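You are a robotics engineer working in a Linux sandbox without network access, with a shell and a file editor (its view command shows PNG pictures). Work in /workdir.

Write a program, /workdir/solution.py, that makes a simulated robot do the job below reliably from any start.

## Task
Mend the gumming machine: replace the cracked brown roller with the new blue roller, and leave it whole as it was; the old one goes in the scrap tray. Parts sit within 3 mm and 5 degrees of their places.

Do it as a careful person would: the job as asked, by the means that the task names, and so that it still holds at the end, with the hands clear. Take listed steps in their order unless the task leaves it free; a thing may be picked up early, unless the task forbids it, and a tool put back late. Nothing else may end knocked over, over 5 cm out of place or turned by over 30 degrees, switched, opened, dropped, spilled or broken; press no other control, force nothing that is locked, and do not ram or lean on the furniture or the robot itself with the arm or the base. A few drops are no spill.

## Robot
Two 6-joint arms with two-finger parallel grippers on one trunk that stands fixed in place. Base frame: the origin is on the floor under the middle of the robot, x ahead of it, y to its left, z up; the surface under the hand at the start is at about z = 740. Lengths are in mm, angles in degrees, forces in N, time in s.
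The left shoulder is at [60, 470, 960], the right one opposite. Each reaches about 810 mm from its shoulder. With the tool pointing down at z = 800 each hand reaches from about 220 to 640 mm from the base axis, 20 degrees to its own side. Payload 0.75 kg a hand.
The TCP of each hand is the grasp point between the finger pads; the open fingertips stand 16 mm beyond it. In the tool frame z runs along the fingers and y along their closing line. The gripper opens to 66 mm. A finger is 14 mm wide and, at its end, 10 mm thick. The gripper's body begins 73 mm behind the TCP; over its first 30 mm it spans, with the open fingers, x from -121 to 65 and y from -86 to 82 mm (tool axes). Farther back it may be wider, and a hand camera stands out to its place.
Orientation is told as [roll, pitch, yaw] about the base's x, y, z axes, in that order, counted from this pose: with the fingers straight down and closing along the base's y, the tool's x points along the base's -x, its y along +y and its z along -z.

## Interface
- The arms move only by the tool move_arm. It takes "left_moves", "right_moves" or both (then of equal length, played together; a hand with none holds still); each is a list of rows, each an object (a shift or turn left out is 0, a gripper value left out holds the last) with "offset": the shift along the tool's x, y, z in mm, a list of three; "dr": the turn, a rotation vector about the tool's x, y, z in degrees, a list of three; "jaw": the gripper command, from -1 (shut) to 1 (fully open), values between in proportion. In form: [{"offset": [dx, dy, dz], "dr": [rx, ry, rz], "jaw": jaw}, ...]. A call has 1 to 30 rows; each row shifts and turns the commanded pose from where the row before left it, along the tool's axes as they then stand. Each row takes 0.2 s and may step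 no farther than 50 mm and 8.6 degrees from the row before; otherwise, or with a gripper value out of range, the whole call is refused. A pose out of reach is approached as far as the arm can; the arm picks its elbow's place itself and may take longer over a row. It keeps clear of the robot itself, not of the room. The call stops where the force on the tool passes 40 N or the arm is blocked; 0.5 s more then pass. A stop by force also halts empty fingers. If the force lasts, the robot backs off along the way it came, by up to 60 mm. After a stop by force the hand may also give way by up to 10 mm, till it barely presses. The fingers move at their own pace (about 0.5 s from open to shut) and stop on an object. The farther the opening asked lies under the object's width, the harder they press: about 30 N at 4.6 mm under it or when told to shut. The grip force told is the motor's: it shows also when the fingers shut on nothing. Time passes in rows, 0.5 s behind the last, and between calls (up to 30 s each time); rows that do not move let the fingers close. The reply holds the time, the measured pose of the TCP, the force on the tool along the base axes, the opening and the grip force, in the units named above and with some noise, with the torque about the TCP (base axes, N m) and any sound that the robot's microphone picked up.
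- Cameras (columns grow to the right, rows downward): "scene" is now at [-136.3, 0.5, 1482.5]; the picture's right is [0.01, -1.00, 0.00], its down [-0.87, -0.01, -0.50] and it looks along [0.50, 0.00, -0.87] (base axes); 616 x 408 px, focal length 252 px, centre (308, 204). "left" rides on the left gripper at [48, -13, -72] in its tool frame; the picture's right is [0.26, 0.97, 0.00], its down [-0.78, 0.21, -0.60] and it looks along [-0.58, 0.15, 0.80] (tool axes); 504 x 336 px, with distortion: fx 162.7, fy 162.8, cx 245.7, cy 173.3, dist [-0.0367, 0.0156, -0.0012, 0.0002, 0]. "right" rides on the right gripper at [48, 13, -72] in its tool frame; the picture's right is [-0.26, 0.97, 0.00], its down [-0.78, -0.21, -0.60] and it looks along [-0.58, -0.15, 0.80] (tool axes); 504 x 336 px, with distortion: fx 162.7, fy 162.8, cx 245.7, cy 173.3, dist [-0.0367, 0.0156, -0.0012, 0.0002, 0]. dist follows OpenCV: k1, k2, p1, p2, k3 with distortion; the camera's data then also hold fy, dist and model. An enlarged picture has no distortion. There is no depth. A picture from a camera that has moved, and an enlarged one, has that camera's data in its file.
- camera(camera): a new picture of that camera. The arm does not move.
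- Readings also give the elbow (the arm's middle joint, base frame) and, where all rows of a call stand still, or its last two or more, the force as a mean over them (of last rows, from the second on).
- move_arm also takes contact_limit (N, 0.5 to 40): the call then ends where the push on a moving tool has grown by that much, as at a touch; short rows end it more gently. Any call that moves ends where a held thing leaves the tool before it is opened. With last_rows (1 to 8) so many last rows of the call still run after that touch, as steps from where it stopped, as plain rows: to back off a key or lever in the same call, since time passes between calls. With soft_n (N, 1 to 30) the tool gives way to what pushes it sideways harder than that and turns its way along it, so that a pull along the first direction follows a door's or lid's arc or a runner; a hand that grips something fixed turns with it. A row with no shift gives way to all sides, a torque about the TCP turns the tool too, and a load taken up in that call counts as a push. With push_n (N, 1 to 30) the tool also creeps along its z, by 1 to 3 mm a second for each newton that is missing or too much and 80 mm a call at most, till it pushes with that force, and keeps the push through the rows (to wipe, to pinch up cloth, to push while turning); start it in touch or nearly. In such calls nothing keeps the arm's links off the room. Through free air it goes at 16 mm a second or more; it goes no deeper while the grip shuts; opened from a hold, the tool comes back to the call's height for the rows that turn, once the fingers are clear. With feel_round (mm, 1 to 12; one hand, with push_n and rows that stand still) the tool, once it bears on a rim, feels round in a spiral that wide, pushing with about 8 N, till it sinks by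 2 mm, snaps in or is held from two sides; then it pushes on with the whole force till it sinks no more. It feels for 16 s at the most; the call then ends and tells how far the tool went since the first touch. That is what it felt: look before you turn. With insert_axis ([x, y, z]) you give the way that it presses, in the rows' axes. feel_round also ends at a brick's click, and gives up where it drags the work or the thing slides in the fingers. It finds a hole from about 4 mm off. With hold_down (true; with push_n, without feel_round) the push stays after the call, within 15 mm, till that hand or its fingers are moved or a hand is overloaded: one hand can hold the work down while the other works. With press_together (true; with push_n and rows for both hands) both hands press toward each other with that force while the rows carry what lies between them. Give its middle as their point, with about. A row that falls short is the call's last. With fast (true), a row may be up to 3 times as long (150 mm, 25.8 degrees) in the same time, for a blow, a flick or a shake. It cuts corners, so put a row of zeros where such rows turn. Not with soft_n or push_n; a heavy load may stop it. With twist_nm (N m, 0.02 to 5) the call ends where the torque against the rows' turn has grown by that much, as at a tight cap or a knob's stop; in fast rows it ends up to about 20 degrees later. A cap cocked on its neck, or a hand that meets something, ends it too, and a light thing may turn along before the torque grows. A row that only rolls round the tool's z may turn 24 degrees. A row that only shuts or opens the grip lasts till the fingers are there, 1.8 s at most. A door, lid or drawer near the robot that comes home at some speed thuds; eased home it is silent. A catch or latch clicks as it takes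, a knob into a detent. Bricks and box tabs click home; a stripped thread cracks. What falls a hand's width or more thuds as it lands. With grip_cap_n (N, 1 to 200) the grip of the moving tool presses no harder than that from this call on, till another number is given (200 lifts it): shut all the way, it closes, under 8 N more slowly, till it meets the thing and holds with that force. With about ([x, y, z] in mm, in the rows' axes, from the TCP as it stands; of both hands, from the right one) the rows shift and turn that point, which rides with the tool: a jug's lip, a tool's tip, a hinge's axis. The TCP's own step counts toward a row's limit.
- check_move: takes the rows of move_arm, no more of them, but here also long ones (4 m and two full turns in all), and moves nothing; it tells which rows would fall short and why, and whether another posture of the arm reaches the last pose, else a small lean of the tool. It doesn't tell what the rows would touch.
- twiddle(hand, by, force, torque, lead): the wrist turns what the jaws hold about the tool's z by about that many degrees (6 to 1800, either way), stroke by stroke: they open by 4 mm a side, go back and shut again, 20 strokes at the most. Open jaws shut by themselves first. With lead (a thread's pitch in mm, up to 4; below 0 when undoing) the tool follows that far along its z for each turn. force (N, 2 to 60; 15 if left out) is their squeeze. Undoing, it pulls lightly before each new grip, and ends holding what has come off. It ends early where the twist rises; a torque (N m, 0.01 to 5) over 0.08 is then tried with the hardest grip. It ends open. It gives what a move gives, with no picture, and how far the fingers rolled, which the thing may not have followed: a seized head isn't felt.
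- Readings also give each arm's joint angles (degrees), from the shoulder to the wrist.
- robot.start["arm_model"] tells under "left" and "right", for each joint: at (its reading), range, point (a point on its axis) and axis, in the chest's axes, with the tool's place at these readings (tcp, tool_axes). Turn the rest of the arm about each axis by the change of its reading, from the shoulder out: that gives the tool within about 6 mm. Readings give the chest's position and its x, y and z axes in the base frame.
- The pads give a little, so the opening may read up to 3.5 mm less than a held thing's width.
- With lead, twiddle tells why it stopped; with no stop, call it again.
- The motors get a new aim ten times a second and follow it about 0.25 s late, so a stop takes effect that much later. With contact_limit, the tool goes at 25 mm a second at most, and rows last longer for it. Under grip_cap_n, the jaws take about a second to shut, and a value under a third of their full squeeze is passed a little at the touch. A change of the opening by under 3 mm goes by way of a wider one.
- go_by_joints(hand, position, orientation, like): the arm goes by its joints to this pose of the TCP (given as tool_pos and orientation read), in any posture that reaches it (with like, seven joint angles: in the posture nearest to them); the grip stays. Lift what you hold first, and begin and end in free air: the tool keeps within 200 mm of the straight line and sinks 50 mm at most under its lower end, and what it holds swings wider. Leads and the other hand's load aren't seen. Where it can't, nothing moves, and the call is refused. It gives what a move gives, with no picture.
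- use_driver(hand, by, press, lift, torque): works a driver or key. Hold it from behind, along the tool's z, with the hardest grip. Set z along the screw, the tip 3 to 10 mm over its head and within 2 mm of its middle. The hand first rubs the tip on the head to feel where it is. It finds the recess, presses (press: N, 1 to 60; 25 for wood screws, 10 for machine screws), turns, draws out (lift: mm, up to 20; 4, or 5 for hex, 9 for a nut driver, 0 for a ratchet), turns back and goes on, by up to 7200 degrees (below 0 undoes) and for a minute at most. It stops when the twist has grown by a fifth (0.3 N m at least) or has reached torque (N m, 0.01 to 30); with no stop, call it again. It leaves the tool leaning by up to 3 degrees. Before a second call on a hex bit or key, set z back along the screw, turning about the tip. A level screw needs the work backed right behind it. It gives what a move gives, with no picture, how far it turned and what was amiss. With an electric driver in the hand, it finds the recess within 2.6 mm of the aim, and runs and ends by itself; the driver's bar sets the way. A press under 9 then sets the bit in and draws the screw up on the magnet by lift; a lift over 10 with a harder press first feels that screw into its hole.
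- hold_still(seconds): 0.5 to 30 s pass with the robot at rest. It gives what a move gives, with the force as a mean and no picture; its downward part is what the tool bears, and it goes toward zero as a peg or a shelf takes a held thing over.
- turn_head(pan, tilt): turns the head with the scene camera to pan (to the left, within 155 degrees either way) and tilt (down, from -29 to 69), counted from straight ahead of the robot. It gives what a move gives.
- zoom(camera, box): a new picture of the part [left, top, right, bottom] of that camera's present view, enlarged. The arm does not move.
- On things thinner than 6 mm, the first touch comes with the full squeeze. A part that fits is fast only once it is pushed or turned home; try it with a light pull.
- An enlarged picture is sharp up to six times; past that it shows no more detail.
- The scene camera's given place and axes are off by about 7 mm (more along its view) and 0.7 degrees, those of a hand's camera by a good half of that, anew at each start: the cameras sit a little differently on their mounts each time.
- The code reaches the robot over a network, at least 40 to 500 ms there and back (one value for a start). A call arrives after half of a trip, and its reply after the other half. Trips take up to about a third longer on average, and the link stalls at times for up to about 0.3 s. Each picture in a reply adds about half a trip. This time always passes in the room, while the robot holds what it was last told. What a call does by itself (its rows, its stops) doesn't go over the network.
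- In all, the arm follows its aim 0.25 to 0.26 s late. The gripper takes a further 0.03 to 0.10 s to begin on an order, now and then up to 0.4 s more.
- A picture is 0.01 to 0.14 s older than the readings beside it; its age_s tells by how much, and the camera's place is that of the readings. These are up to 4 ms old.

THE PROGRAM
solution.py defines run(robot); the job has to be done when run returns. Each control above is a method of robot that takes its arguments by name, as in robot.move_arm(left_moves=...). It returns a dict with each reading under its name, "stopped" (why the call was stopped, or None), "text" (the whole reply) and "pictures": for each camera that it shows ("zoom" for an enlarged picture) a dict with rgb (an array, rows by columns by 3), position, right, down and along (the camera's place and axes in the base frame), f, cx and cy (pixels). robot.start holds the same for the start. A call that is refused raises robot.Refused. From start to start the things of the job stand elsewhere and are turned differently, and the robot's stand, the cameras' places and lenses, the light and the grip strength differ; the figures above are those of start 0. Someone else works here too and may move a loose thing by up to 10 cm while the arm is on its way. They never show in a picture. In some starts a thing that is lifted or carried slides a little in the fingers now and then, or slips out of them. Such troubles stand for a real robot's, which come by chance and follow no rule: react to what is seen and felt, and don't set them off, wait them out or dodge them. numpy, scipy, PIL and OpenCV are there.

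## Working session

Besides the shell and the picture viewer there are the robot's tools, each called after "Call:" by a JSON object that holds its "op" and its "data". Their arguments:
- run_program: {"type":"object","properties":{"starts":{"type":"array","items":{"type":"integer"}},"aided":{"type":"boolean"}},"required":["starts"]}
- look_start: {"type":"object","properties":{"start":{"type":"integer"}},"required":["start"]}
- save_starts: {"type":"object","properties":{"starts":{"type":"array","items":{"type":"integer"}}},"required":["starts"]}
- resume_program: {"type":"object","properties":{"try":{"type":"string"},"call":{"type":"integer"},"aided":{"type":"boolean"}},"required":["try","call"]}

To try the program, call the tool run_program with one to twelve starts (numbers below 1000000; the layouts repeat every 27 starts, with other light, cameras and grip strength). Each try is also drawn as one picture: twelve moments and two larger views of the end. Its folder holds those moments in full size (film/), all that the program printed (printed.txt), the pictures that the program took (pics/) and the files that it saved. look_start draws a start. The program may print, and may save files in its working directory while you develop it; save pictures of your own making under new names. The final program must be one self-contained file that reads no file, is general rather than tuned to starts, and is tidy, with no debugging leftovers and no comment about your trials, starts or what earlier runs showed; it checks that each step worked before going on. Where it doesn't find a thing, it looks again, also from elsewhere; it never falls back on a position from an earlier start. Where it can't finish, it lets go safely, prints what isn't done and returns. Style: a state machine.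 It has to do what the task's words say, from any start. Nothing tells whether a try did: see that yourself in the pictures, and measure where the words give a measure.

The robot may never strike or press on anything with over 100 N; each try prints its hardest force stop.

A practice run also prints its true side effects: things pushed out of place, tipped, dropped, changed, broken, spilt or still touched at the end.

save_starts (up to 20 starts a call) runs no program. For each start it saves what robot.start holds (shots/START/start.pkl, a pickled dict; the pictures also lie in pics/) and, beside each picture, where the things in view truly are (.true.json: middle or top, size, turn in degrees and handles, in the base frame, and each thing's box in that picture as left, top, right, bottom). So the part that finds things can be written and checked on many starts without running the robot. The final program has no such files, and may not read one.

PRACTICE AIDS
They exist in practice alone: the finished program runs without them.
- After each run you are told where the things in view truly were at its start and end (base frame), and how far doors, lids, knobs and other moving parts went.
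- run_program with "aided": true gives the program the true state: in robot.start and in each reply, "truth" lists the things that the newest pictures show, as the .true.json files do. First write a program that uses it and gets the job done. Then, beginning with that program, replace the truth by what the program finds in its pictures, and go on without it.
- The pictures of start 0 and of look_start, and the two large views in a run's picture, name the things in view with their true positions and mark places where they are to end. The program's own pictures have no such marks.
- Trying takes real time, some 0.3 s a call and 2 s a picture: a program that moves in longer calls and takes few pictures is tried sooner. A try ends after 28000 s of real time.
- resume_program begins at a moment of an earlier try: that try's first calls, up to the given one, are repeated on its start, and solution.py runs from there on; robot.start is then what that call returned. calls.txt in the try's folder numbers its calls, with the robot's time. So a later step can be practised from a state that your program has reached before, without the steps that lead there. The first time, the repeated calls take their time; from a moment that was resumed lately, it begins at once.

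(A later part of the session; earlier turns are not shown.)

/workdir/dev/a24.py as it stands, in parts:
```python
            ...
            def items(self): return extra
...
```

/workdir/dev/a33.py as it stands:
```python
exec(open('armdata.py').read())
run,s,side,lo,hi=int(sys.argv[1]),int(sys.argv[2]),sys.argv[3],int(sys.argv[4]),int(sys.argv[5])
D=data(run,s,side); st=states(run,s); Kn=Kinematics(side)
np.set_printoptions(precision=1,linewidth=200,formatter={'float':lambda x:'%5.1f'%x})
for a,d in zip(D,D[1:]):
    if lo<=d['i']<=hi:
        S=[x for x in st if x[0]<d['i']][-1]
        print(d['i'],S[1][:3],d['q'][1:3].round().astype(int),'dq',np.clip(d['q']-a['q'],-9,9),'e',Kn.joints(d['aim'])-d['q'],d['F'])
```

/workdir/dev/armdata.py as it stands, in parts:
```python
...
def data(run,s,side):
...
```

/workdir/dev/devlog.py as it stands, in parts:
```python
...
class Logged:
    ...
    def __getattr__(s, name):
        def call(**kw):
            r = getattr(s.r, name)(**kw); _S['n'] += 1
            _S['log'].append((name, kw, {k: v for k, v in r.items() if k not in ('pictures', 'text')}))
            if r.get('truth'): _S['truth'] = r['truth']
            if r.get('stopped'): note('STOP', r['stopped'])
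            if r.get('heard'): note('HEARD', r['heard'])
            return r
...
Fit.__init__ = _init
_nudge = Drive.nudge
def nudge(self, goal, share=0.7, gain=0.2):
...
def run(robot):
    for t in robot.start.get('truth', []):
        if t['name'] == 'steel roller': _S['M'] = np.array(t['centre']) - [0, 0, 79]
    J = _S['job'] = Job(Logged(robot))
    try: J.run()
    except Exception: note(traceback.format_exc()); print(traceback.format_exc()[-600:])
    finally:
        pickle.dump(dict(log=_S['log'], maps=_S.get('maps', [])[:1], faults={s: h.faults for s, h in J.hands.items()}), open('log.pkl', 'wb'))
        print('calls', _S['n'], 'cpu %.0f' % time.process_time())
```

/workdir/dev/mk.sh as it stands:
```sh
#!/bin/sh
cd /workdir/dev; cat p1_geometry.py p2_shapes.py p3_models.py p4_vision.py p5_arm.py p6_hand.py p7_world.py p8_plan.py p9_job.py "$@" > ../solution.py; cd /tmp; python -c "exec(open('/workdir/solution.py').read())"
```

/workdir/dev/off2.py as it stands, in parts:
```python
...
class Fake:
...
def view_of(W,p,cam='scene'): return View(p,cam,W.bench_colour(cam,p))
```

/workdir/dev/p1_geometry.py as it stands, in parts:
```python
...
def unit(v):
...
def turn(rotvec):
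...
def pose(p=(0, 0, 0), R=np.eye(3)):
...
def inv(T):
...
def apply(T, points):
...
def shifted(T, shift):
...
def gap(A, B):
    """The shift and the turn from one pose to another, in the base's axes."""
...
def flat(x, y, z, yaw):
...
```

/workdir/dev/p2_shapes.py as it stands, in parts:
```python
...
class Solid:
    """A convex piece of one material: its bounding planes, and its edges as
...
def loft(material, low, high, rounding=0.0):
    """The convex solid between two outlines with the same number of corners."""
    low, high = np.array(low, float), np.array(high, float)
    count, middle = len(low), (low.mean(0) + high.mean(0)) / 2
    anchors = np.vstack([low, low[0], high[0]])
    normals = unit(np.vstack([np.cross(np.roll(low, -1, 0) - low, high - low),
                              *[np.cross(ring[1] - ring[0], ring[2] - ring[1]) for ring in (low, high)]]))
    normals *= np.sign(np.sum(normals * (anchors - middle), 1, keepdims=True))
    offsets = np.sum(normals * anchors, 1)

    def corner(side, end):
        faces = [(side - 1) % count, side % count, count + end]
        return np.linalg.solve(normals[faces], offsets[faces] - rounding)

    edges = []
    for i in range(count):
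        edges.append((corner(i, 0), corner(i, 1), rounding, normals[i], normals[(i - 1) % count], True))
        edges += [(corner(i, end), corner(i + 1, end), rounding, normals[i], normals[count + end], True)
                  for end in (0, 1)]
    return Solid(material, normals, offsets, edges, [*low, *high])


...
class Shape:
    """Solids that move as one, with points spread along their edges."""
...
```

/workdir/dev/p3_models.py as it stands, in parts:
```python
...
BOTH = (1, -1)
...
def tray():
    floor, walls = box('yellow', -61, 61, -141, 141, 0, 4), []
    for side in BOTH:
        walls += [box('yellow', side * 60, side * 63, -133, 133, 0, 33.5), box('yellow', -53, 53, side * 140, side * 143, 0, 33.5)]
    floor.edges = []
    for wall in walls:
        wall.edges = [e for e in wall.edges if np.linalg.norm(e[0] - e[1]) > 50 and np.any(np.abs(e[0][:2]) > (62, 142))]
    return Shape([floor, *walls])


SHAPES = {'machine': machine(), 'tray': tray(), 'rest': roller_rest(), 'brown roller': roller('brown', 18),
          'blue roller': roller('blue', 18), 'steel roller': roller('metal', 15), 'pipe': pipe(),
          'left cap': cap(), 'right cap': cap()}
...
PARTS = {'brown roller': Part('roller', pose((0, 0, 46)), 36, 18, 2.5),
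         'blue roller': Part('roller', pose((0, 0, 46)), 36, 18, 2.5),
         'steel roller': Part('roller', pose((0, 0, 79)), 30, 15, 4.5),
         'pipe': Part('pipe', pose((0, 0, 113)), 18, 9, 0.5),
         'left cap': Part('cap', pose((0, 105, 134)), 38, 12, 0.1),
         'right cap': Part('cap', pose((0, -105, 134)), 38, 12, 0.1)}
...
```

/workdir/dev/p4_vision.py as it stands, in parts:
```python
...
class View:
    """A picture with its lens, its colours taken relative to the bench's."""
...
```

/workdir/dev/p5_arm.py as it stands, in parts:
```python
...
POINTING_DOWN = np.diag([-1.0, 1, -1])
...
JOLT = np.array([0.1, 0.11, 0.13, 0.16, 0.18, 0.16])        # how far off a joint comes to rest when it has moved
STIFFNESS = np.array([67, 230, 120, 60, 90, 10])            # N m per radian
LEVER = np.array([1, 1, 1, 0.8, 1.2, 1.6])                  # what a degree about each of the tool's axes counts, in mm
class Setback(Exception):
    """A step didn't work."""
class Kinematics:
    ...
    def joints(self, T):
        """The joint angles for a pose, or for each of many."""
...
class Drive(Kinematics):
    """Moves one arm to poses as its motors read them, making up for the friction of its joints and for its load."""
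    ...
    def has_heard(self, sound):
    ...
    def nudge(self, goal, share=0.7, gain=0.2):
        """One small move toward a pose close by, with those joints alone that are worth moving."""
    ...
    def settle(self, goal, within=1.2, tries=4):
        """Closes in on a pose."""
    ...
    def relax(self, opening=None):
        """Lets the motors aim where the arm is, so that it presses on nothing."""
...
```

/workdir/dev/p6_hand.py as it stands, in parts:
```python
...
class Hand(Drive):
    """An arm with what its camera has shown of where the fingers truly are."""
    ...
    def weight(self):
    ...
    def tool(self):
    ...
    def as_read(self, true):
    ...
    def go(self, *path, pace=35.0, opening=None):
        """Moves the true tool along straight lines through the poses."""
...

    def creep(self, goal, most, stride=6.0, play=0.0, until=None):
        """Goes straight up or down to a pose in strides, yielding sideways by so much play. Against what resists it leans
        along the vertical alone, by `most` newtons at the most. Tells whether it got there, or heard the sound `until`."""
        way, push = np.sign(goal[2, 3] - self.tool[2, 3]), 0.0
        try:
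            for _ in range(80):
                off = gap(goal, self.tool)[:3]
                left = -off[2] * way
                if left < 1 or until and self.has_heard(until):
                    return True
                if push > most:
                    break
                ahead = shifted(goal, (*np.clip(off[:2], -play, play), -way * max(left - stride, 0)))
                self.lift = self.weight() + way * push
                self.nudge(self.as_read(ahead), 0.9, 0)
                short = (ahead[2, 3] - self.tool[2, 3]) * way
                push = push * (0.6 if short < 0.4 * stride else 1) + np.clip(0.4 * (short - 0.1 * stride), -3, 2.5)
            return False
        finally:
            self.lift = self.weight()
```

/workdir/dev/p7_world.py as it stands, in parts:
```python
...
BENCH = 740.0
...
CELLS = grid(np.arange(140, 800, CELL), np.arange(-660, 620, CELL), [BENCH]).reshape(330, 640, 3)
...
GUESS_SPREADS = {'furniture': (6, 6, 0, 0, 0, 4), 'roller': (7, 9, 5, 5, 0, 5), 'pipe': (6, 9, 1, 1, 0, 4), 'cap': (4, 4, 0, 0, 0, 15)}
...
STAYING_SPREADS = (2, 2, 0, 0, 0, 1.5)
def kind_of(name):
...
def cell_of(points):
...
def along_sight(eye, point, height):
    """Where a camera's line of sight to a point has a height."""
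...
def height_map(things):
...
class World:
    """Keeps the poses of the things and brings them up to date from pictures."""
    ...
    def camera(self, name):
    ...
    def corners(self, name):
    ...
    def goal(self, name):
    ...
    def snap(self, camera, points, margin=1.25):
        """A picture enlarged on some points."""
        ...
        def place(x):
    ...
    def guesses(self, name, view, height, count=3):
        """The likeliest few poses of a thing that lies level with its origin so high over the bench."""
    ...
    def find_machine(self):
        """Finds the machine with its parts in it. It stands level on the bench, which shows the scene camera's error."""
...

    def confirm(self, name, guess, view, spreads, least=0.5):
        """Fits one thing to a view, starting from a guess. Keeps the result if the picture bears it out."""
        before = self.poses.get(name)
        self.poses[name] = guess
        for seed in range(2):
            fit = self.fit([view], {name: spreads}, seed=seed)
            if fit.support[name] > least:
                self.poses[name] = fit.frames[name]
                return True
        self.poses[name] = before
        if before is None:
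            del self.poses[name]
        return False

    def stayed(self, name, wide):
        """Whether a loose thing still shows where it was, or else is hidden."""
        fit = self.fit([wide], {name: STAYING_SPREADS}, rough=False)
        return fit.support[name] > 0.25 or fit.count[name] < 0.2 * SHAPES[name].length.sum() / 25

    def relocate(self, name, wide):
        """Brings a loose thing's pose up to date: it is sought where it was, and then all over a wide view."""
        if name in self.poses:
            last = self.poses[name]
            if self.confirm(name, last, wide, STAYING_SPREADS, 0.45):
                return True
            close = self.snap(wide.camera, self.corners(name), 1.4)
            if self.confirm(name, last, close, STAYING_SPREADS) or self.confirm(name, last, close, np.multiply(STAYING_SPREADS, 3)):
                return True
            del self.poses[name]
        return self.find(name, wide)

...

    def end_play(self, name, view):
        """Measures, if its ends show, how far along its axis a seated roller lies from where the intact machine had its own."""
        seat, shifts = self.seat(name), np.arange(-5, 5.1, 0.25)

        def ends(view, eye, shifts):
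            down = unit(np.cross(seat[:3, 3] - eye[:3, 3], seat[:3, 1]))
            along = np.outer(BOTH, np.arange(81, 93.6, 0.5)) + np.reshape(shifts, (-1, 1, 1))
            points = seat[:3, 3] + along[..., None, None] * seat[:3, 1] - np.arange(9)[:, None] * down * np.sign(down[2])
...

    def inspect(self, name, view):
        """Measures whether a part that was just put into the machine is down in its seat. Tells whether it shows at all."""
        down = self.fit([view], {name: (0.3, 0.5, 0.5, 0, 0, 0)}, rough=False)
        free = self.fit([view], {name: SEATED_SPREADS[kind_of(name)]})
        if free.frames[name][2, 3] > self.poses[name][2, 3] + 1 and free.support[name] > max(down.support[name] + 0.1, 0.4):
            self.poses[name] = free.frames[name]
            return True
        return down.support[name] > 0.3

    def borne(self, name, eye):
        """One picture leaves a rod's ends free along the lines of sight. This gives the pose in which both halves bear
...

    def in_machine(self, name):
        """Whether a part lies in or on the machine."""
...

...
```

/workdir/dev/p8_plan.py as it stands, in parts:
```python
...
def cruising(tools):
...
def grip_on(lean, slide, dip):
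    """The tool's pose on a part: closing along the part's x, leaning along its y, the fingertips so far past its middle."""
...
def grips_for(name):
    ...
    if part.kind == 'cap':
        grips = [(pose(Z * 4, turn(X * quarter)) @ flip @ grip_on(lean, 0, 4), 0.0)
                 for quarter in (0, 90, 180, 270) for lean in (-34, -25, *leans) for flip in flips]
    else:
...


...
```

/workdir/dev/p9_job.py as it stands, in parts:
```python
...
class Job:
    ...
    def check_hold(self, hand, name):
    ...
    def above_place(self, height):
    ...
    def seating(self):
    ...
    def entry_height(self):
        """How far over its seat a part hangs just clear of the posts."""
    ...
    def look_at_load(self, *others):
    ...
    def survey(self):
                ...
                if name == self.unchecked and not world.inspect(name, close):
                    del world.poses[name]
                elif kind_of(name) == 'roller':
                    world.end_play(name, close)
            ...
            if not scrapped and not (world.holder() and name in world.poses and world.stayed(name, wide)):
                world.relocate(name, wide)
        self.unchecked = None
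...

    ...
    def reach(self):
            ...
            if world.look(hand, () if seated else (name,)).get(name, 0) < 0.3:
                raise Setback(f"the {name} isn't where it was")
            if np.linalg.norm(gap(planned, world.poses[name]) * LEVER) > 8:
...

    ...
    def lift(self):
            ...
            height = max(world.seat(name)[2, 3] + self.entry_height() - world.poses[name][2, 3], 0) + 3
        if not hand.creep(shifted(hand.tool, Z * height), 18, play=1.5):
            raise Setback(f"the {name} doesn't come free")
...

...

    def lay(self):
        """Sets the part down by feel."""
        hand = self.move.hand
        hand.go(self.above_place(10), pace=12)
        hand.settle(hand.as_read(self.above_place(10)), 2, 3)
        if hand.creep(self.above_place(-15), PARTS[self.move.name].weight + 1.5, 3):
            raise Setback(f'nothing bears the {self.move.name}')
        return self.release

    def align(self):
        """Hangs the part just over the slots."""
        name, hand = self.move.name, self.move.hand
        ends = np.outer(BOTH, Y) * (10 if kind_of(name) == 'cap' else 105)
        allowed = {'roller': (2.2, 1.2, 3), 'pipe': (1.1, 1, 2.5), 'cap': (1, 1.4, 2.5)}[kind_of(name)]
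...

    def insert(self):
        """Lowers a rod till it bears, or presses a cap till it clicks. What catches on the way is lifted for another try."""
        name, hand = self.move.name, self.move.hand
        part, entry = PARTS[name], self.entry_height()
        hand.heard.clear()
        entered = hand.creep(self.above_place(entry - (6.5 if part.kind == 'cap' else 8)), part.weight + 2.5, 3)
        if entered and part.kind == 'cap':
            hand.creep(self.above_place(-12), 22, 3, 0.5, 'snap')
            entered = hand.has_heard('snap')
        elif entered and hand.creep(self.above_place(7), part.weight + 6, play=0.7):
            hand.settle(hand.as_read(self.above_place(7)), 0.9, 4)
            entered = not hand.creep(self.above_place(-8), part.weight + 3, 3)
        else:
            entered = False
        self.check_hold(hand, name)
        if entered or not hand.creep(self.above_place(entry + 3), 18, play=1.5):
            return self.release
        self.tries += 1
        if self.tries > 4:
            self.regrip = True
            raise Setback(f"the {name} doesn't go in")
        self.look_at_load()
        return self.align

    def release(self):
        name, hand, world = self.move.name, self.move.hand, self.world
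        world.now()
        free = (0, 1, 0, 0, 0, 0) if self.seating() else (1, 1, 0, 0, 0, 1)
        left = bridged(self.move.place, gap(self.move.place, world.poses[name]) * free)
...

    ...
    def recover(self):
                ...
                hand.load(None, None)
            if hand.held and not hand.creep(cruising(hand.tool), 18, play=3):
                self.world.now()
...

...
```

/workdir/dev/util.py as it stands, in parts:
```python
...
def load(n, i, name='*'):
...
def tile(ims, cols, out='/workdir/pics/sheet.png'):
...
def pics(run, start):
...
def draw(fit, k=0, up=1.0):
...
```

```bash
cd /workdir/dev; cat armdata.py; python a33.py 18 4 left 143 162;  python a33.py 18 4 left 803 830
```

```text
import sys,pickle
exec(open('off2.py').read())
from scipy.optimize import least_squares
np.set_printoptions(precision=2)
def data(run,s,side):
    L=pickle.load(open(f'/workdir/runs/{run:03d}_start{s}/log.pkl','rb'))['log']
    H=Drive(Fake(s),side); out=[]
    for i,(n,kw,rep) in enumerate(L):
        if n=='move_arm' and side+'_moves' in kw:
            for row in kw[side+'_moves']: H.aim=H.aim@step(np.r_[row['offset'],row['dr']])
            H.take(rep)
            if rep['stopped']: H.aim=H.read; continue
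            q=H.joints(H.read); J=np.array([gap(H.read,H.forward(q+d)) for d in np.eye(6)*0.01]).T*100
            J[:3]*=180/np.pi/1000
            out.append(dict(i=i+1,q=q,aim=H.aim,read=H.read,J=J,F=H.force,M=np.array(rep[side+'_moment']),op=H.opening,gf=rep[side+'_grasp_force']))
    return out
import re
np.set_printoptions(precision=2,linewidth=200)
def states(run,s):
    out=[]
    for l in open(f'/workdir/runs/{run:03d}_start{s}/log.txt'):
        m=re.match(r"(\d+) ([A-Z_]+) (\('([a-z ]+)', '(\w+)'\))?",l)
        if m and m[2] not in('HEARD','STOP','SETBACK'): out.append((int(m[1]),m[2],m[4]))
    return out
143 GRA [53 57] dq [ -0.0  -0.1   0.2  -0.4  -0.2   0.2] e [ -0.1   0.4   0.4  -0.1  -0.3   0.4] [  1.1  -2.3   4.8]
144 LIF [53 57] dq [  0.0  -0.0  -0.1  -0.1   0.2   0.0] e [ -0.2  -1.8  -0.7  -0.4  -0.3   0.6] [  3.5  -6.4  -7.7]
145 LIF [53 56] dq [  0.0  -0.1  -0.3   0.0   0.4   0.0] e [ -0.2  -2.1  -0.9  -0.5  -0.6   0.6] [ -1.4   1.6  -8.3]
146 LIF [52 56] dq [  0.1  -0.1  -0.2  -0.0   0.3  -0.1] e [ -0.3  -2.3  -1.2  -0.5  -0.6   0.1] [ -2.0   0.5  -9.7]
147 LIF [52 56] dq [  0.1  -0.1  -0.4  -0.3   0.6  -0.1] e [ -0.3  -2.6  -1.2  -0.3  -1.0   0.5] [  2.2  -6.6 -12.0]
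148 LIF [52 55] dq [  0.0  -0.0  -0.3   0.1   0.4  -0.1] e [ -0.2  -2.9  -1.5  -0.7  -0.9   1.0] [  4.6  -9.1  -9.9]
149 LIF [52 55] dq [  0.0  -0.1  -0.2  -0.0   0.3  -0.0] e [ -0.2  -3.2  -2.0  -0.7  -0.9   1.0] [  2.1  -3.8 -12.2]
150 LIF [52 54] dq [  0.1  -0.0  -0.8   0.0   1.1  -0.3] e [ -0.2  -3.5  -1.6  -0.8  -1.8   1.3] [ -5.3   5.8 -13.4]
151 LIF [52 54] dq [  0.1  -0.1  -0.0  -0.3   0.2   0.4] e [ -0.3  -3.6  -2.5  -0.5  -1.0   0.8] [ -1.9   1.9 -14.2]
152 LIF [52 54] dq [  0.0  -0.0  -0.2  -0.0   0.3  -0.0] e [ -0.2  -4.0  -2.6  -0.8  -1.2   1.1] [ -1.2   0.8 -13.8]
153 LIF [52 54] dq [  0.0  -0.0  -0.1  -0.1   0.1  -0.1] e [ -0.2  -4.4  -3.0  -0.8  -1.1   1.2] [  1.3  -5.1 -15.3]
154 LIF [52 53] dq [ -0.0   0.0  -0.8  -0.0   0.8   0.0] e [ -0.2  -4.8  -2.7  -1.0  -1.8   1.2] [ -3.2   2.8 -16.4]
155 LIF [52 52] dq [ -0.4  -0.1  -0.7   1.9   0.8  -2.5] e [ -0.4  -4.0  -1.8  -0.2  -1.6   0.7] [ -1.4   3.5 -14.8]
156 LIF [52 53] dq [  0.0   0.1   0.2  -0.3  -0.4   0.7] e [ -0.2  -4.9  -0.9  -1.2  -2.3   1.5] [ 10.9 -19.8 -11.9]
157 LIF [52 53] dq [  0.1  -0.0   0.2  -0.4  -0.3   0.3] e [ -0.3  -5.2  -1.3  -1.1  -2.6   1.6] [ 11.4 -21.1 -13.3]
158 LIF [52 53] dq [  0.1  -0.2  -0.3  -0.2   0.6   0.5] e [ -0.3  -4.7  -3.1  -0.7  -1.0   1.0] [ -1.4   0.6 -16.7]
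159 LIF [52 52] dq [  0.2   0.0  -0.2  -0.5  -0.1   0.5] e [ -0.3  -5.9  -1.2  -1.3  -3.2   1.4] [ 11.9 -21.1 -13.6]
160 LIF [52 52] dq [ -0.3  -0.0  -0.1   1.3  -0.1  -1.6] e [ -0.5  -5.8  -2.6  -0.4  -1.7   0.3] [  4.8  -9.0 -19.2]
161 REC [52 52] dq [  0.1   0.1  -0.1  -0.2   0.2   0.1] e [ -0.1  -0.8  -0.9  -0.2  -0.8   0.3] [ -6.5   9.3  -4.7]
162 REC [52 51] dq [  0.1  -0.1  -1.4   0.7   2.1  -1.0] e [ -0.1  -0.6  -1.6  -0.4  -0.8   0.5] [-13.3  18.0  -5.0]
804 ALI [43 56] dq [ -0.4  -1.4   8.8   2.6  -8.4  -2.6] e [ -0.1  -0.9   0.3  -0.3  -0.3   0.2] [  8.4  -8.6   0.3]
805 ALI [43 55] dq [ -0.0  -0.2  -0.7  -0.7   0.0   0.7] e [  0.1  -0.3  -0.7  -0.5  -0.1   0.3] [ -2.6   3.1  -2.7]
806 ALI [43 56] dq [  0.0   0.1   1.0  -0.0  -0.3   0.1] e [  0.1  -0.5  -0.2  -0.6   0.2   0.3] [  7.3  -6.9   0.2]
807 ALI [43 56] dq [ -0.0  -0.1  -0.6  -0.3   0.9  -0.0] e [  0.1  -0.4  -0.9  -0.4  -0.2   0.3] [ -3.7   3.7  -3.7]
808 ALI [43 55] dq [ -0.0   0.1  -0.4  -0.0  -0.1   0.2] e [  0.1  -0.5  -0.3  -0.3  -0.5   0.1] [ -1.3   2.1  -1.4]
809 ALI [43 55] dq [  0.0  -0.0   0.2  -0.1  -0.5   0.0] e [  0.1  -0.4   0.3  -0.3  -0.1  -0.2] [  6.5  -5.4   0.2]
810 ALI [43 55] dq [ -0.0   0.0  -0.0   0.0  -0.0  -0.0] e [  0.1  -0.5   0.5  -0.4  -0.1  -0.2] [  6.2  -5.1   1.2]
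813 ALI [43 56] dq [ -0.0  -0.1   0.7   0.2  -0.4  -0.1] e [  0.1  -0.8   0.7  -0.1  -0.3  -0.2] [  7.5  -7.0   0.2]
814 ALI [43 55] dq [ -0.0  -0.0  -0.7   0.2   0.7  -0.3] e [  0.1  -0.4  -0.5  -0.4  -0.1  -0.0] [ -1.6   2.1  -1.0]
815 ALI [43 56] dq [  0.0  -0.0   0.6   0.1  -0.6   0.1] e [  0.1  -0.4   0.3  -0.3   0.0  -0.1] [  6.8  -7.2   1.2]
816 ALI [43 56] dq [ -0.0   0.0   0.0  -0.4   0.5  -0.0] e [  0.1  -0.4   0.1  -0.3  -0.6   0.0] [ -5.2   5.9  -1.3]
817 ALI [43 56] dq [ -0.0  -0.0  -0.0   0.0  -0.1  -0.0] e [  0.1  -0.4   0.1  -0.3  -0.4   0.0] [  1.6  -2.1  -0.3]
818 ALI [43 56] dq [  0.0  -0.0   0.0   0.0  -0.2  -0.0] e [  0.1  -0.4   0.1  -0.3  -0.2   0.0] [  6.7  -6.3   0.8]
821 ALI [43 57] dq [ -0.0  -0.0   0.6   0.3  -0.9  -0.2] e [  0.1  -0.8   0.2  -0.3   0.0   0.1] [  8.0  -8.5   0.4]
822 ALI [43 56] dq [ -0.0   0.0  -0.1  -0.0   0.4  -0.1] e [  0.1  -0.4  -1.0  -0.2   0.3   0.1] [ -2.4   3.0  -3.5]
823 ALI [43 56] dq [ -0.0   0.0  -0.3  -0.0   0.4   0.0] e [  0.1  -1.0  -0.3  -0.2  -0.3  -0.0] [ -2.0   1.1  -4.1]
824 ALI [43 56] dq [ -0.0  -0.1  -0.5   0.0   0.3  -0.0] e [  0.1  -0.4  -0.5  -0.2  -0.2   0.0] [ -4.0   4.5  -2.7]
825 ALI [42 57] dq [ -0.0  -0.0   1.1   0.2  -0.7  -0.2] e [  0.1  -0.4  -0.4  -0.4   0.3   0.3] [  7.8  -8.4   0.4]
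826 ALI [42 57] dq [  0.0   0.0  -0.1  -0.4   0.3   0.4] e [  0.1  -0.5  -1.1  -0.2   0.1   0.2] [  0.6  -0.8  -2.7]
829 ALI [42 56] dq [ -0.1  -0.1  -0.1   0.7  -0.5  -0.6] e [ -0.2  -0.8  -0.4  -0.1  -0.4  -0.1] [  0.6  -2.3  -1.9]
830 ALI [42 56] dq [ -0.1   0.0  -0.1   0.1  -0.1  -0.2] e [  0.1  -1.0  -0.3  -0.7  -0.1   0.7] [  2.5  -4.1  -2.1]
```

```bash
cd /workdir/dev; cat > a35.py <<'E'
exec(open('armdata.py').read())
np.set_printoptions(precision=1,linewidth=200,formatter={'float':lambda x:'%5.1f'%x})
for run,s,side,lo,hi in ((18,4,'left',143,162),(18,5,'right',529,553)):
    D=data(run,s,side); Kn=Kinematics(side)
    for d in D:
        if lo<=d['i']<=hi and (d['i']%2==0 or run==18 and s==4):
            tau=-d['J'].T@np.r_[d['F'],d['M']]
            e=Kn.joints(d['aim'])-d['q']; dx=gap(d['read'],d['aim'])
            print(d['i'],'e',e,'tau',tau,'dx',dx)
E
python a35.py
```

```text
143 e [ -0.1   0.4   0.4  -0.1  -0.3   0.4] tau [ -0.3   3.3   2.3   0.2   0.7   0.0] dx [  0.3   2.7  -6.5   0.3   0.3   0.4]
144 e [ -0.2  -1.8  -0.7  -0.4  -0.3   0.6] tau [ -0.8  -4.0  -0.9  -0.2   0.7   0.1] dx [  7.1  -4.8  26.0  -2.3  -1.6   0.5]
145 e [ -0.2  -2.1  -0.9  -0.5  -0.6   0.6] tau [ -0.3  -5.7  -3.7  -0.3  -1.1   0.1] dx [  8.2  -6.6  31.4  -2.9  -2.2   0.4]
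146 e [ -0.3  -2.3  -1.2  -0.5  -0.6   0.1] tau [ -0.8  -6.5  -4.1  -0.5  -1.1  -0.0] dx [  9.5  -7.4  36.0  -3.2  -2.6   0.0]
147 e [ -0.3  -2.6  -1.2  -0.3  -1.0   0.5] tau [ -1.7  -7.1  -2.9  -0.5   0.2   0.3] dx [  9.9  -9.3  40.4  -4.1  -2.7   0.3]
148 e [ -0.2  -2.9  -1.5  -0.7  -0.9   1.0] tau [ -1.3  -5.6  -1.5  -0.2   0.5   0.3] dx [ 10.8 -10.4  46.1  -4.5  -3.1   0.6]
149 e [ -0.2  -3.2  -2.0  -0.7  -0.9   1.0] tau [ -0.7  -7.8  -3.9  -0.3  -0.6   0.3] dx [ 12.1 -11.9  52.0  -5.1  -3.5   0.6]
150 e [ -0.2  -3.5  -1.6  -0.8  -1.8   1.3] tau [ -0.9  -9.9  -7.2  -0.6  -2.5   0.4] dx [ 12.9 -13.2  55.9  -6.0  -3.9   0.7]
151 e [ -0.3  -3.6  -2.5  -0.5  -1.0   0.8] tau [ -0.8  -9.7  -6.2  -0.4  -1.6   0.5] dx [ 13.5 -13.7  61.2  -6.0  -4.0   0.6]
152 e [ -0.2  -4.0  -2.6  -0.8  -1.2   1.1] tau [ -0.8  -9.4  -5.8  -0.5  -1.5   0.4] dx [ 14.2 -14.8  67.4  -6.6  -4.5   0.6]
153 e [ -0.2  -4.4  -3.0  -0.8  -1.1   1.2] tau [ -1.7  -9.8  -4.9  -0.7  -0.6   0.4] dx [ 14.9 -16.2  74.4  -7.2  -4.8   0.7]
154 e [ -0.2  -4.8  -2.7  -1.0  -1.8   1.2] tau [ -1.0 -11.4  -7.4  -0.8  -2.1   0.4] dx [ 14.7 -16.9  77.9  -7.8  -5.3   0.5]
155 e [ -0.4  -4.0  -1.8  -0.2  -1.6   0.7] tau [  0.2 -10.3  -6.7  -0.2  -2.0   0.4] dx [ 13.3 -11.7  61.3  -6.3  -3.9   0.7]
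156 e [ -0.2  -4.9  -0.9  -1.2  -2.3   1.5] tau [ -2.3  -5.9   0.5  -0.4   2.5   0.4] dx [ 12.9 -12.0  68.2  -6.8  -4.8   0.7]
157 e [ -0.3  -5.2  -1.3  -1.1  -2.6   1.6] tau [ -2.5  -6.7   0.2  -0.4   2.5   0.4] dx [ 14.4 -14.0  75.1  -7.7  -5.2   0.8]
158 e [ -0.3  -4.7  -3.1  -0.7  -1.0   1.0] tau [ -1.0 -11.3  -6.9  -0.6  -1.7   0.5] dx [ 15.7 -14.7  79.2  -7.5  -5.1   0.8]
159 e [ -0.3  -5.9  -1.2  -1.3  -3.2   1.4] tau [ -2.3  -7.1  -0.0  -0.5   2.5   0.4] dx [ 15.6 -14.5  83.7  -8.5  -6.0   0.4]
160 e [ -0.5  -5.8  -2.6  -0.4  -1.7   0.3] tau [ -1.3 -11.9  -5.3  -0.5  -0.2   0.4] dx [ 16.8 -14.1  89.2  -8.3  -5.7   0.3]
161 e [ -0.1  -0.8  -0.9  -0.2  -0.8   0.3] tau [ -0.1  -4.5  -4.7  -0.2  -2.5   0.3] dx [  5.6  -5.6  16.9  -2.2  -1.4   0.2]
162 e [ -0.1  -0.6  -1.6  -0.4  -0.8   0.5] tau [ -0.4  -5.7  -7.5  -0.5  -4.4   0.3] dx [  7.0  -7.3  19.6  -2.5  -1.8   0.3]
530 e [ -0.1   0.1   0.5  -0.2  -0.2   0.4] tau [ -0.1   0.9   0.1  -0.1  -0.3   0.0] dx [ -1.2  -2.5  -3.6  -0.4   0.4  -0.5]
532 e [ -0.1   0.4   0.8  -0.3  -0.1   0.2] tau [  0.2   4.8   4.2  -0.3   1.0   0.0] dx [ -2.5  -3.6  -7.7  -0.8   0.8  -0.2]
534 e [ -0.1   0.7   1.2  -0.4  -0.4  -0.1] tau [  0.2   6.1   4.4  -0.5   0.5  -0.1] dx [ -3.7  -5.0 -12.6  -1.2   1.0   0.1]
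536 e [ -0.1   1.1   1.3  -0.9  -0.1   0.0] tau [  0.4   7.3   5.1  -0.5   0.6  -0.1] dx [ -5.0  -7.3 -17.0  -1.9   1.5   0.2]
538 e [ -0.1   1.3   1.6  -1.0  -0.1  -0.1] tau [  0.3   8.6   6.3  -0.7   0.9  -0.1] dx [ -6.7  -9.2 -21.1  -2.4   1.8   0.4]
540 e [ -0.1   1.6   2.1  -1.1   0.1   0.3] tau [  0.5   8.8   6.0  -0.6   0.8  -0.0] dx [ -9.8 -11.2 -25.7  -2.9   2.7   0.1]
542 e [ -0.1   2.1   2.0  -1.2   0.3  -0.1] tau [  0.4  10.3   6.6  -0.8   0.7  -0.0] dx [-10.9 -12.2 -30.0  -3.3   3.1   0.6]
544 e [ -0.1   2.3   2.6  -1.3  -0.1   0.1] tau [ -0.2  13.1   8.8  -1.2   1.0  -0.0] dx [-12.9 -13.6 -34.6  -3.7   3.5   0.4]
546 e [ -0.1   2.8   1.5  -1.4   0.6   0.5] tau [ -0.8  10.7   5.6  -1.1  -0.1   0.0] dx [ -9.8 -11.9 -32.7  -3.7   3.5   0.1]
548 e [ -0.1   2.9   2.5  -1.4   0.0   0.3] tau [  0.0  14.9  10.5  -1.4   1.6  -0.0] dx [-13.0 -14.4 -38.3  -4.0   3.8   0.2]
550 e [ -0.1   3.1   2.8  -1.5   0.1   0.3] tau [  0.5  16.4  11.3  -1.4   1.5  -0.0] dx [-14.9 -16.0 -42.1  -4.4   4.3   0.3]
552 e [ -0.1   3.4   3.0  -1.7   0.2   0.3] tau [  0.2  16.8  11.4  -1.4   1.5   0.1] dx [-17.0 -17.5 -45.9  -4.9   4.8   0.5]
```

```bash
cd /workdir/dev; cat > a35.py <<'E'
exec(open('armdata.py').read())
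E=[];T=[];Q=[]
for s in range(8):
  for side in ('left','right'):
    D=data(18,s,side); Kn=Kinematics(side)
    for d in D:
        if abs(d['F'][2])>9 and np.hypot(*d['F'][:2])<0.6*abs(d['F'][2]):
            E.append(Kn.joints(d['aim'])-d['q']); T.append(-d['J'].T@np.r_[d['F'],d['M']]); Q.append((s,side=='left',d['i']))
E,T,Q=map(np.array,(E,T,Q))
for s in range(8):
  for l in (0,1):
    m=(Q[:,0]==s)&(Q[:,1]==l)
    if m.sum()<8: continue
    out=[]
    for j in (1,2,3,4):
        A=np.c_[np.radians(E[m,j]),np.ones(m.sum())]; k=np.linalg.lstsq(A,T[m,j],rcond=None)[0]; out+=[k[0],k[1],np.std(A@k-T[m,j])]
    print(s,l,m.sum(),'up',(T[m,1]<0).sum(),np.array(out).reshape(4,3).round(1).tolist())
E
python a35.py
```

```text
0 0 20 up 5 [[146.5, 2.7, 1.4], [257.1, -1.2, 1.8], [19.3, -0.0, 0.2], [136.1, 1.7, 0.8]]
1 1 10 up 0 [[160.7, 2.0, 1.2], [112.8, 1.6, 1.1], [1.0, -0.0, 0.2], [72.5, 0.1, 0.6]]
2 0 12 up 6 [[161.4, 2.5, 1.0], [382.4, -1.8, 1.6], [-15.4, -0.2, 0.3], [-9.6, -0.0, 0.5]]
2 1 14 up 5 [[183.3, 3.4, 1.2], [193.0, -0.2, 1.2], [12.4, -0.3, 0.1], [64.4, 0.6, 0.5]]
3 0 18 up 6 [[161.2, 2.0, 1.2], [228.0, -2.1, 1.1], [-3.4, 0.0, 0.2], [84.1, 0.9, 0.5]]
4 1 120 up 13 [[199.8, 3.1, 2.0], [201.4, 1.3, 1.8], [53.4, 0.1, 0.2], [77.8, 0.6, 1.1]]
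5 0 28 up 5 [[205.9, 3.7, 1.2], [256.4, -1.7, 1.7], [51.5, 0.1, 0.2], [65.4, 0.9, 0.5]]
6 0 10 up 4 [[164.2, 2.0, 1.1], [301.9, -0.1, 1.5], [-18.1, -0.3, 0.2], [51.2, 0.3, 0.5]]
7 0 15 up 3 [[165.5, 2.8, 1.7], [234.5, -0.8, 0.7], [-3.2, -0.0, 0.1], [-13.8, -0.3, 0.7]]
```

```bash
cd /workdir/dev; cat util.py; ls ../runs/018_start0/pics | head -14; ls ../runs/018_start0/pics | wc -l; du -sh ../runs; df -h /workdir | tail -1; python - <<'E'
import pickle
L=pickle.load(open('../runs/018_start0/log.pkl','rb'))['log']
print(sum(n in('zoom','camera') for n,k,r in L)); print([t for t in L[556][2]['truth'] if 'cap' in t['name'] or 'pipe' in t['name']]); print(L[556][2].keys())
E
for s in 0 1 2 3 4 5 6 7; do grep -B1 -A1 "HEARD pop" ../runs/018_start$s/log.txt | grep -v "HEARD\|^--" | sed -E 's/.*F (.*) op.*/\1/' | tr '\n' '|'; echo; done
```

```text
import json, glob, numpy as np, cv2
from PIL import Image
def rundir(n, start=None):
    g = sorted(glob.glob(f'/workdir/runs/{n:03d}_*'))
    return g[0]
def load(n, i, name='*'):
    f = glob.glob(f'{rundir(n)}/pics/{i:03d}_{name}.png')[0]
    d = json.load(open(f[:-4] + '.json'))
    d = {k: (np.array(v) if isinstance(v, list) else v) for k, v in d.items()}
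    d['rgb'] = np.array(Image.open(f).convert('RGB'))
    return d
def tile(ims, cols, out='/workdir/pics/sheet.png'):
    H = max(i.shape[0] for i in ims); W = max(i.shape[1] for i in ims)
    o = np.zeros((H * ((len(ims) + cols - 1) // cols), W * cols, 3), np.uint8)
    for k, i in enumerate(ims): o[k // cols * H:k // cols * H + i.shape[0], k % cols * W:k % cols * W + i.shape[1]] = i
    Image.fromarray(o).save(out)
def pics(run, start):
    d = glob.glob(f'/workdir/runs/{run:03d}_start{start}')[0]
    out = []
    for f in sorted(glob.glob(d + '/pics/*.png'), key=lambda f: int(f.split('/')[-1].split('_')[0])):
        p = {k: (np.array(v) if isinstance(v, list) else v) for k, v in json.load(open(f[:-4] + '.json')).items()}
        p['rgb'] = np.array(Image.open(f).convert('RGB')); p['file'] = f.split('/')[-1][:-4]
        out.append(p)
    return out
def truth(start):
    return {x['name']: x for x in json.load(open(f'/workdir/shots/{start % 27}/pics/000_scene.true.json'))['things']}
def draw(fit, k=0, up=1.0):
    n = 0
    for e in fit.sets:
        if e.view is fit.views[k]: break
        n += len(e.pixel)
    v = fit.views[k]
    im = np.clip(v.rgb * [200, 185, 165], 0, 255).astype(np.uint8)
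    im = cv2.resize(im, None, fx=up, fy=up, interpolation=cv2.INTER_CUBIC)
    if not fit.sets or e.view is not v: return im
    for i, (p, r) in enumerate(zip(e.pixel, e.run)):
        good = fit.quality[n + i] > .12 and abs(fit.miss[n + i]) < 1.5
        c = (0, 255, 0) if good else (0, 120, 255) if e.hidden[i] else (255, 0, 255)
        a, b = ((p + .5 - .25 * r) * up - .5) * 16, ((p + .5 + .25 * r) * up - .5) * 16
        cv2.line(im, tuple(a.astype(int)), tuple(b.astype(int)), c, 1, cv2.LINE_AA, 4)
    return im
000_left.json
000_left.png
000_right.json
000_right.png
000_scene.json
000_scene.png
005_scene.json
005_scene.png
006_zoom.json
006_zoom.png
007_zoom.json
007_zoom.png
010_zoom.json
010_zoom.png
328
1.3G	../runs
/dev/vda        252G  2.8G   79G   4% /
161
[{'name': 'gum pipe', 'centre': [552.0, -155.0, 853.0], 'size': [226.0, 28.0, 18.0], 'yaw': -90.0, 'tilt': 0, 'foot_top_z': [844.0, 862.0]}, {'name': 'keeper cap', 'centre': [552.0, -50.0, 883.0], 'size': [24.0, 38.0, 24.0], 'yaw': 96.0, 'tilt': 96, 'foot_top_z': [869.0, 896.0]}, {'name': 'keeper cap', 'centre': [504.0, -484.0, 752.0], 'size': [24.0, 38.0, 24.0], 'yaw': -90.0, 'tilt': 0, 'foot_top_z': [740.0, 764.0]}]
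dict_keys(['stopped', 'time', 'left_tool_pos', 'left_orientation', 'left_ft_force', 'left_moment', 'left_opening', 'left_grasp_force', 'left_joint angles', 'left_elbow', 'right_tool_pos', 'right_orientation', 'right_ft_force', 'right_moment', 'right_opening', 'right_grasp_force', 'right_joint angles', 'right_elbow', "right joints allow a turn about the tool's z of", 'chest position', 'chest axes', 'head pan, tilt', 'truth'])
[2.5 1.6 1.7] lift -1.0|33 LIFT ('left cap', 'right')|[-9.1 -2.3 -8.6] lift 0.1|[-1.7 -0.3 -3.4] lift 2.1|
[-6.5  3.7  0.5] lift 0.0|28 LIFT ('left cap', 'left')|[-2.  -2.   1.3] lift -1.3|64 LIFT ('right cap', 'right')|
32 LIFT ('left cap', 'left')|[-8.6  8.1 -1.7] lift 0.1|[2.3 2.2 1.7] lift 0.0|63 LIFT ('right cap', 'right')|
[ 2.7  3.7 -8.5] lift 0.1|[ 2.7  2.9 -3.7] lift 2.3|61 LIFT ('right cap', 'right')|[ 5.4  0.9 -4.7] lift 0.1|
[-2.9  1.6  2.2] lift 0.0|31 LIFT ('left cap', 'left')|67 LIFT ('right cap', 'right')|[ 8.1  5.3 -1.6] lift 0.1|
30 LIFT ('left cap', 'left')|[-5.7  5.3 -1.3] lift 0.1|[ 5.7  3.8 -8.3] lift 2.2|[ 1.2  1.4 -2.6] lift 4.3|
[-2.2  0.8  0.8] lift 0.0|30 LIFT ('left cap', 'left')|[4.5 3.8 0.7] lift -1.0|69 LIFT ('right cap', 'right')|
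[-0.1 -0.2 -1. ] lift 0.0|32 LIFT ('left cap', 'left')|[-8.3 -6.3 -8.2] lift 0.1|[-2.1 -1.5 -3.6] lift 2.2|
```

```bash
cd /workdir/dev; cat > ed.py <<'E'
def sub(f, a, b):
    s = open(f).read(); assert s.count(a) == 1, (f, s.count(a), a); open(f, 'w').write(s.replace(a, b))
def between(f, a, b, new):
    s = open(f).read(); assert s.count(a) == 1, (f, a); i = s.index(a); j = s.index(b, i) if b else len(s); open(f, 'w').write(s[:i] + new + s[j:])
E
python - <<'E'
from ed import *
sub('p2_shapes.py', '''    return Solid(material, normals, offsets, edges, [*low, *high])
''', '''    if rounding:
        bevels = unit([edge[3] + edge[4] for edge in edges])
        normals, offsets = [*normals, *bevels], [*offsets, *(np.sum(bevels * [edge[0] for edge in edges], 1) + rounding)]
    return Solid(material, normals, offsets, edges, [*low, *high])
''')
sub('p3_models.py', '''    floor.edges = []
    for wall in walls:''', '''    corners = [loft('yellow', *[np.array([(62, 132, z), (63, 137, z), (57, 143, z), (52, 142, z)]) * (side, end, 1) for z in (0, 33.5)])
               for side, end in itertools.product(BOTH, BOTH)]
    for solid in (floor, *corners):
        solid.edges = []
    for wall in walls:''')
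sub('p3_models.py', 'return Shape([floor, *walls])', 'return Shape([floor, *corners, *walls])')
sub('p5_arm.py', 'STIFFNESS = np.array([67, 230, 120, 60, 90, 10]) ', 'STIFFNESS = np.array([67, 195, 225, 50, 75, 10]) ')
between('p6_hand.py', '    def creep(', None, '''    def creep(self, goal, most, stride=6.0, until=None):
        """Goes straight up or down to a pose in strides. Against what resists it leans along the vertical alone,
        by `most` newtons at the most. Tells whether it got there, or heard the sound `until`."""
        way, push = np.sign(goal[2, 3] - self.tool[2, 3]), 0.0
        try:
            for _ in range(80):
                left = (goal[2, 3] - self.tool[2, 3]) * way
                if left < 1 or until and self.has_heard(until):
                    return True
                if push > most:
                    break
                ahead = shifted(goal, -Z * way * max(left - stride, 0))
                self.lift = self.weight() + way * push
                self.nudge(self.as_read(ahead), 0.9, 0)
                short = (ahead[2, 3] - self.tool[2, 3]) * way
                push = push * (0.6 if short < 0.4 * stride else 1) + np.clip(0.4 * (short - 0.1 * stride), -3, 2.5)
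            return False
        finally:
            self.lift = self.weight()

    def draw_up(self, goal):
        """Lifts straight up. If the load jams, the arm eases off and begins anew. Tells whether it got there."""
        for most in (8, 10, 12, 16):
            if self.creep(goal, most):
                return True
            self.relax()
        return False
''')
sub('p8_plan.py', "grip_on(lean, 0, 4), 0.0)", "grip_on(lean, 0, 2.5), 0.0)")
between('p7_world.py', '    def confirm(', '    def stayed(', '''    def confirm(self, name, guesses, view, spreads, least=0.5):
        """Fits one thing to a view, starting from each of some guesses. Keeps the best result if the picture bears it out."""
        before, best = self.poses.pop(name, None), None
        for seed, guess in itertools.product(range(2), guesses):
            if best is None or len(guesses) > 1:
                self.poses[name] = guess
                fit = self.fit([view], {name: spreads}, seed=seed)
                if fit.support[name] > least:
                    least, best = fit.support[name], fit.frames[name]
        self.poses[name] = before if best is None else best
        if self.poses[name] is None:
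            del self.poses[name]
        return best is not None

''')
between('p7_world.py', '    def relocate(', '    def end_play(', '''    def relocate(self, name, wide, handled):
        """Brings a loose thing's pose up to date: it is sought where it was, and then all over a wide view.
        One that was just handled gets a close look in any case."""
        if name in self.poses:
            last = [self.poses[name]]
            if not handled and self.confirm(name, last, wide, STAYING_SPREADS, 0.45):
                return True
            close = self.snap(wide.camera, self.corners(name), 1.4)
            if any(self.confirm(name, last, close, np.multiply(STAYING_SPREADS, slack)) for slack in (1, 3)):
                return True
            del self.poses[name]
        return self.find(name, wide)

    def stances(self, name, guess, eye):
        """The poses in which a part may rest that shows where the guess would."""
        foot, seat, kind = PARTS[name].foot, self.seat(name), kind_of(name)
        line = along_sight(eye, guess[:3, 3], BENCH + foot + np.arange(0, 140, 2.0))
        resting = np.abs(line[:, 2] - BENCH - foot - height_map(self.poses.items())[cell_of(line)]) < 1.1
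        spots = line[resting & ~np.roll(resting, 1)]
        if kind == 'cap':
            poses = [pose(spot, guess[:3, :3] @ turn(X * quarter)) for spot in spots for quarter in (0, 90, 180, 270)]
        else:
            poses = [guess, *(pose(spot, guess[:3, :3]) for spot in spots if spot[2] > guess[2, 3] + 10)]
        return poses + [seat] * int(np.linalg.norm(line - seat[:3, 3], axis=1).min() < 25)

    def find(self, name, wide):
        """Looks for a thing all over a wide view, and at the likely places closely."""
        kind, eye = kind_of(name), self.camera(wide.camera)
        for guess in self.guesses(name, wide, {'furniture': 0, 'roller': 22, 'pipe': 9, 'cap': 12}[kind]):
            close = self.snap(wide.camera, apply(guess, SHAPES[name].corners), 1.4)
            if self.confirm(name, self.stances(name, guess, eye) if name in PARTS else [guess], close, GUESS_SPREADS[kind]):
                if kind in ('roller', 'pipe') and not self.in_machine(name):
                    self.confirm(name, [self.borne(name, eye)], close, (2, 2, 0.5, 0.5, 0, 1))
                return True
        return False

''')
sub('p7_world.py', '''            self.poses[name] = free.frames[name]
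            return True
        return down.support[name] > 0.3
''', '''            self.poses[name] = free.frames[name]
        return max(down.support[name], free.support[name]) > 0.3
''')
sub('p7_world.py', "{name: (0.3, 0.5, 0.5, 0, 0, 0)}", "{name: (0.3, 1, 0.5, 0, 0, 0)}")
sub('p9_job.py', "world.relocate(name, wide)", "world.relocate(name, wide, name == self.unchecked)")
sub('p9_job.py', '''                raise Setback(f"the {name} isn't where it was")''', '''                del world.poses[name]
                raise Setback(f"the {name} isn't where it was")''')
sub('p9_job.py', "if not hand.creep(shifted(hand.tool, Z * height), 18, play=1.5):", "if not hand.draw_up(shifted(hand.tool, Z * height)):")
sub('p9_job.py', "if hand.held and not hand.creep(cruising(hand.tool), 18, play=3):", "if hand.held and not hand.draw_up(cruising(hand.tool)):")
between('p9_job.py', '    def lay(', '    def align(', '''    def lay(self):
        """Sets the part down by feel. A place where it meets something too early counts as taken."""
        name, hand = self.move.name, self.move.hand
        hand.go(self.above_place(20), pace=12)
        hand.settle(hand.as_read(self.above_place(20)), 2, 3)
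        if hand.creep(self.above_place(6), 4) and hand.creep(self.above_place(-15), PARTS[name].weight + 1.5, 3):
            raise Setback(f'nothing bears the {name}')
        if hand.tool[2, 3] > self.above_place(8)[2, 3]:
            self.world.avoid(self.move.place)
            raise Setback(f'something is in the way of the {name}')
        return self.release

''')
between('p9_job.py', '    def insert(', '    def release(', '''    def insert(self):
        """Lowers a rod till it bears, or presses a cap till it clicks. What catches on the way is lifted for another try."""
        name, hand = self.move.name, self.move.hand
        part, entry = PARTS[name], self.entry_height()
        hand.heard.clear()
        if part.kind == 'cap':
            aside = Y * (0, 1.5, -1.5)[self.tries % 3]
            if hand.creep(shifted(self.above_place(entry - 6.5), aside), 2.5, 3):
                hand.creep(shifted(self.above_place(-12), aside), 14, 3, 'snap')
            home = hand.has_heard('snap')
        else:
            home = hand.creep(self.above_place(entry - 8), part.weight + 2.5, 3) and hand.creep(self.above_place(7), part.weight + 6)
            if home:
                hand.settle(hand.as_read(self.above_place(7)), 0.9, 4)
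                home = not hand.creep(self.above_place(-8), part.weight + 3, 3)
        self.check_hold(hand, name)
        if home or not hand.draw_up(self.above_place(entry + 3)):
            return self.release
        self.tries += 1
        if self.tries > 2:
            self.regrip = True
            raise Setback(f"the {name} doesn't go in")
        self.look_at_load()
        return self.align

''')
sub('p9_job.py', "free = (0, 1, 0, 0, 0, 0) if self.seating() else (1, 1, 0, 0, 0, 1)", "free = (0, kind_of(name) != 'cap', 0, 0, 0, 0) if self.seating() else (1, 1, 0, 0, 0, 1)")
sub('p7_world.py', '''    def in_machine(self, name):''', '''    def avoid(self, place):
        """Keeps a place free of parts till the bench is mapped anew."""
        self.clutter[np.linalg.norm(CELLS[..., :2] - place[:2, 3], axis=2) < 25] = 30

    def in_machine(self, name):''')
sub('devlog.py', "            _S['log'].append(", "            _S['pics'] = _S.get('pics', 0) + (name in ('zoom', 'camera'))\n            _S['log'].append(")
sub('devlog.py', "_nudge = Drive.nudge", '''import copy
_look = World.look
def look(self, hand, loose=(), from_afar=False):
    _S.setdefault('looks', []).append(dict(n=_S['n'], pic=_S['pics'], state=_S.get('state'), side=hand.side, loose=tuple(loose), afar=from_afar, poses=dict(self.poses),
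        scene_error=self.scene_error, colour=dict(self.colour), hands={s: copy.deepcopy({k: v for k, v in vars(h).items() if k in
        'read opening mount told_mount held grip loads faults sightings'.split()}) for s, h in self.hands.items()}))
    return _look(self, hand, loose, from_afar)
World.look = look
_nudge = Drive.nudge''')
sub('devlog.py', "pickle.dump(dict(log=_S['log'],", "pickle.dump(dict(log=_S['log'], looks=_S.get('looks'),")
E
./mk.sh devlog.py guards.py && cat > a36.py <<'E'
exec(open('off2.py').read())
import re,time
def pic_at(run,s,n):
    L=pickle.load(open(f'/workdir/runs/{run:03d}_start{s}/log.pkl','rb'))['log']
    return L, sum(x[0] in('zoom','camera') for x in L[:n])
ims=[]
for s,n,name,guess in ((0,54,'left cap',flat(-149,-311,12,-10)),(2,447,'left cap',None),(5,579,'right cap',None),(2,449,'left cap',flat(123.6,116.7,12,0)),(5,581,'right cap',flat(109,-139.6,12,0)),(4,55,'left cap',flat(0,180,12,0))):
    P=pics(18,s); r=Fake(s); hands={k:Hand(r,k) for k in ('left','right')}
    for h in hands.values(): h.read=pose((240,-h.sign*470,1060),POINTING_DOWN)
    W=World(r,hands); W.lens=View(P[3],'scene',1); r.queue=P[4:8]; assert W.find_machine()
    L,k=pic_at(18,s,n); v=view_of(W,P[2+k]); del W.poses[name]
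    if guess is None:
        W.poses[name]=W.seat(name); f=W.fit([v],{name:(0.3,1,0.5,0,0,0)},rough=False); print(s,'down',f.support,f.x); ims.append(draw(f))
    else:
        best=None
        for T in W.stances(name,W.poses['machine']@guess,W.camera('scene')):
            W.poses[name]=T; fs=[W.fit([v],{name:GUESS_SPREADS['cap']},seed=i) for i in range(2)]; f=max(fs,key=lambda f:f.score)
            print(s,(inv(W.poses['machine'])@f.frames[name])[:3,3],T[2,:3],['%.2f'%f.support[name] for f in fs],'%d'%f.count[name]); del W.poses[name]
            if best is None or f.score>best.score: best=f
        ims.append(draw(best))
tile([cv2.resize(i,(520,345)) for i in ims],3)
E
python a36.py
```

```text
0 [-148.8 -311.3   12. ] [0. 0. 1.] ['0.45', '0.45'] 45
0 [-148.3 -311.9   12. ] [0. 1. 0.] ['0.83', '0.83'] 58
0 [-143.7 -316.4   12. ] [ 0.  0. -1.] ['0.47', '0.49'] 59
0 [-149.9 -316.1   12. ] [ 0. -1. -0.] ['0.37', '0.37'] 56
2 down {'left cap': 0.5964452098828962} [-0.1 -0.1 -0.2]
5 down {'right cap': 0.6618288954633564} [-0.   0.  -0.1]
2 [119.  116.8  12. ] [0. 0. 1.] ['0.71', '0.71'] 15
2 [119.1 117.1  12. ] [0. 1. 0.] ['0.52', '0.52'] 14
2 [125.1 117.6  12. ] [ 0.  0. -1.] ['0.48', '0.48'] 21
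2 [118.9 116.9  12. ] [ 0. -1. -0.] ['0.74', '0.71'] 14
2 [ -0.4 104.9 134. ] [0. 0. 1.] ['0.55', '0.55'] 36
2 [ -0.3 105.3 134. ] [0. 1. 0.] ['0.30', '0.30'] 37
2 [  5.7 105.7 134. ] [ 0.  0. -1.] ['0.40', '0.40'] 48
2 [ -0.3 105.  134. ] [ 0. -1. -0.] ['0.50', '0.50'] 43
2 [ -0.5 104.9 134. ] [0. 0. 1.] ['0.56', '0.56'] 36
5 [ 115.3 -139.6   12. ] [0. 0. 1.] ['0.59', '0.59'] 17
5 [ 109.1 -139.6   12. ] [0. 1. 0.] ['0.59', '0.71'] 12
5 [ 121.3 -141.9   12. ] [ 0.  0. -1.] ['0.41', '0.41'] 24
5 [ 104.8 -140.3   12. ] [ 0. -1. -0.] ['0.46', '0.46'] 18
5 [  -0.2 -105.   134. ] [0. 0. 1.] ['0.59', '0.59'] 43
5 [  -0.2 -104.9  134. ] [0. 1. 0.] ['0.36', '0.35'] 49
5 [   5.8 -107.2  134. ] [ 0.  0. -1.] ['0.42', '0.42'] 56
5 [  -1.  -105.8  134. ] [ 0. -1. -0.] ['0.39', '0.40'] 51
5 [  -0.2 -105.   134. ] [0. 0. 1.] ['0.60', '0.59'] 43
4 [  2.1 178.6  12. ] [0. 0. 1.] ['0.68', '0.68'] 11
4 [  1.3 179.1  12. ] [0. 1. 0.] ['0.36', '0.37'] 14
4 [ -0.2 179.9  12. ] [ 0.  0. -1.] ['0.22', '0.22'] 16
4 [  1.5 178.4  12. ] [ 0. -1. -0.] ['0.45', '0.45'] 15
```

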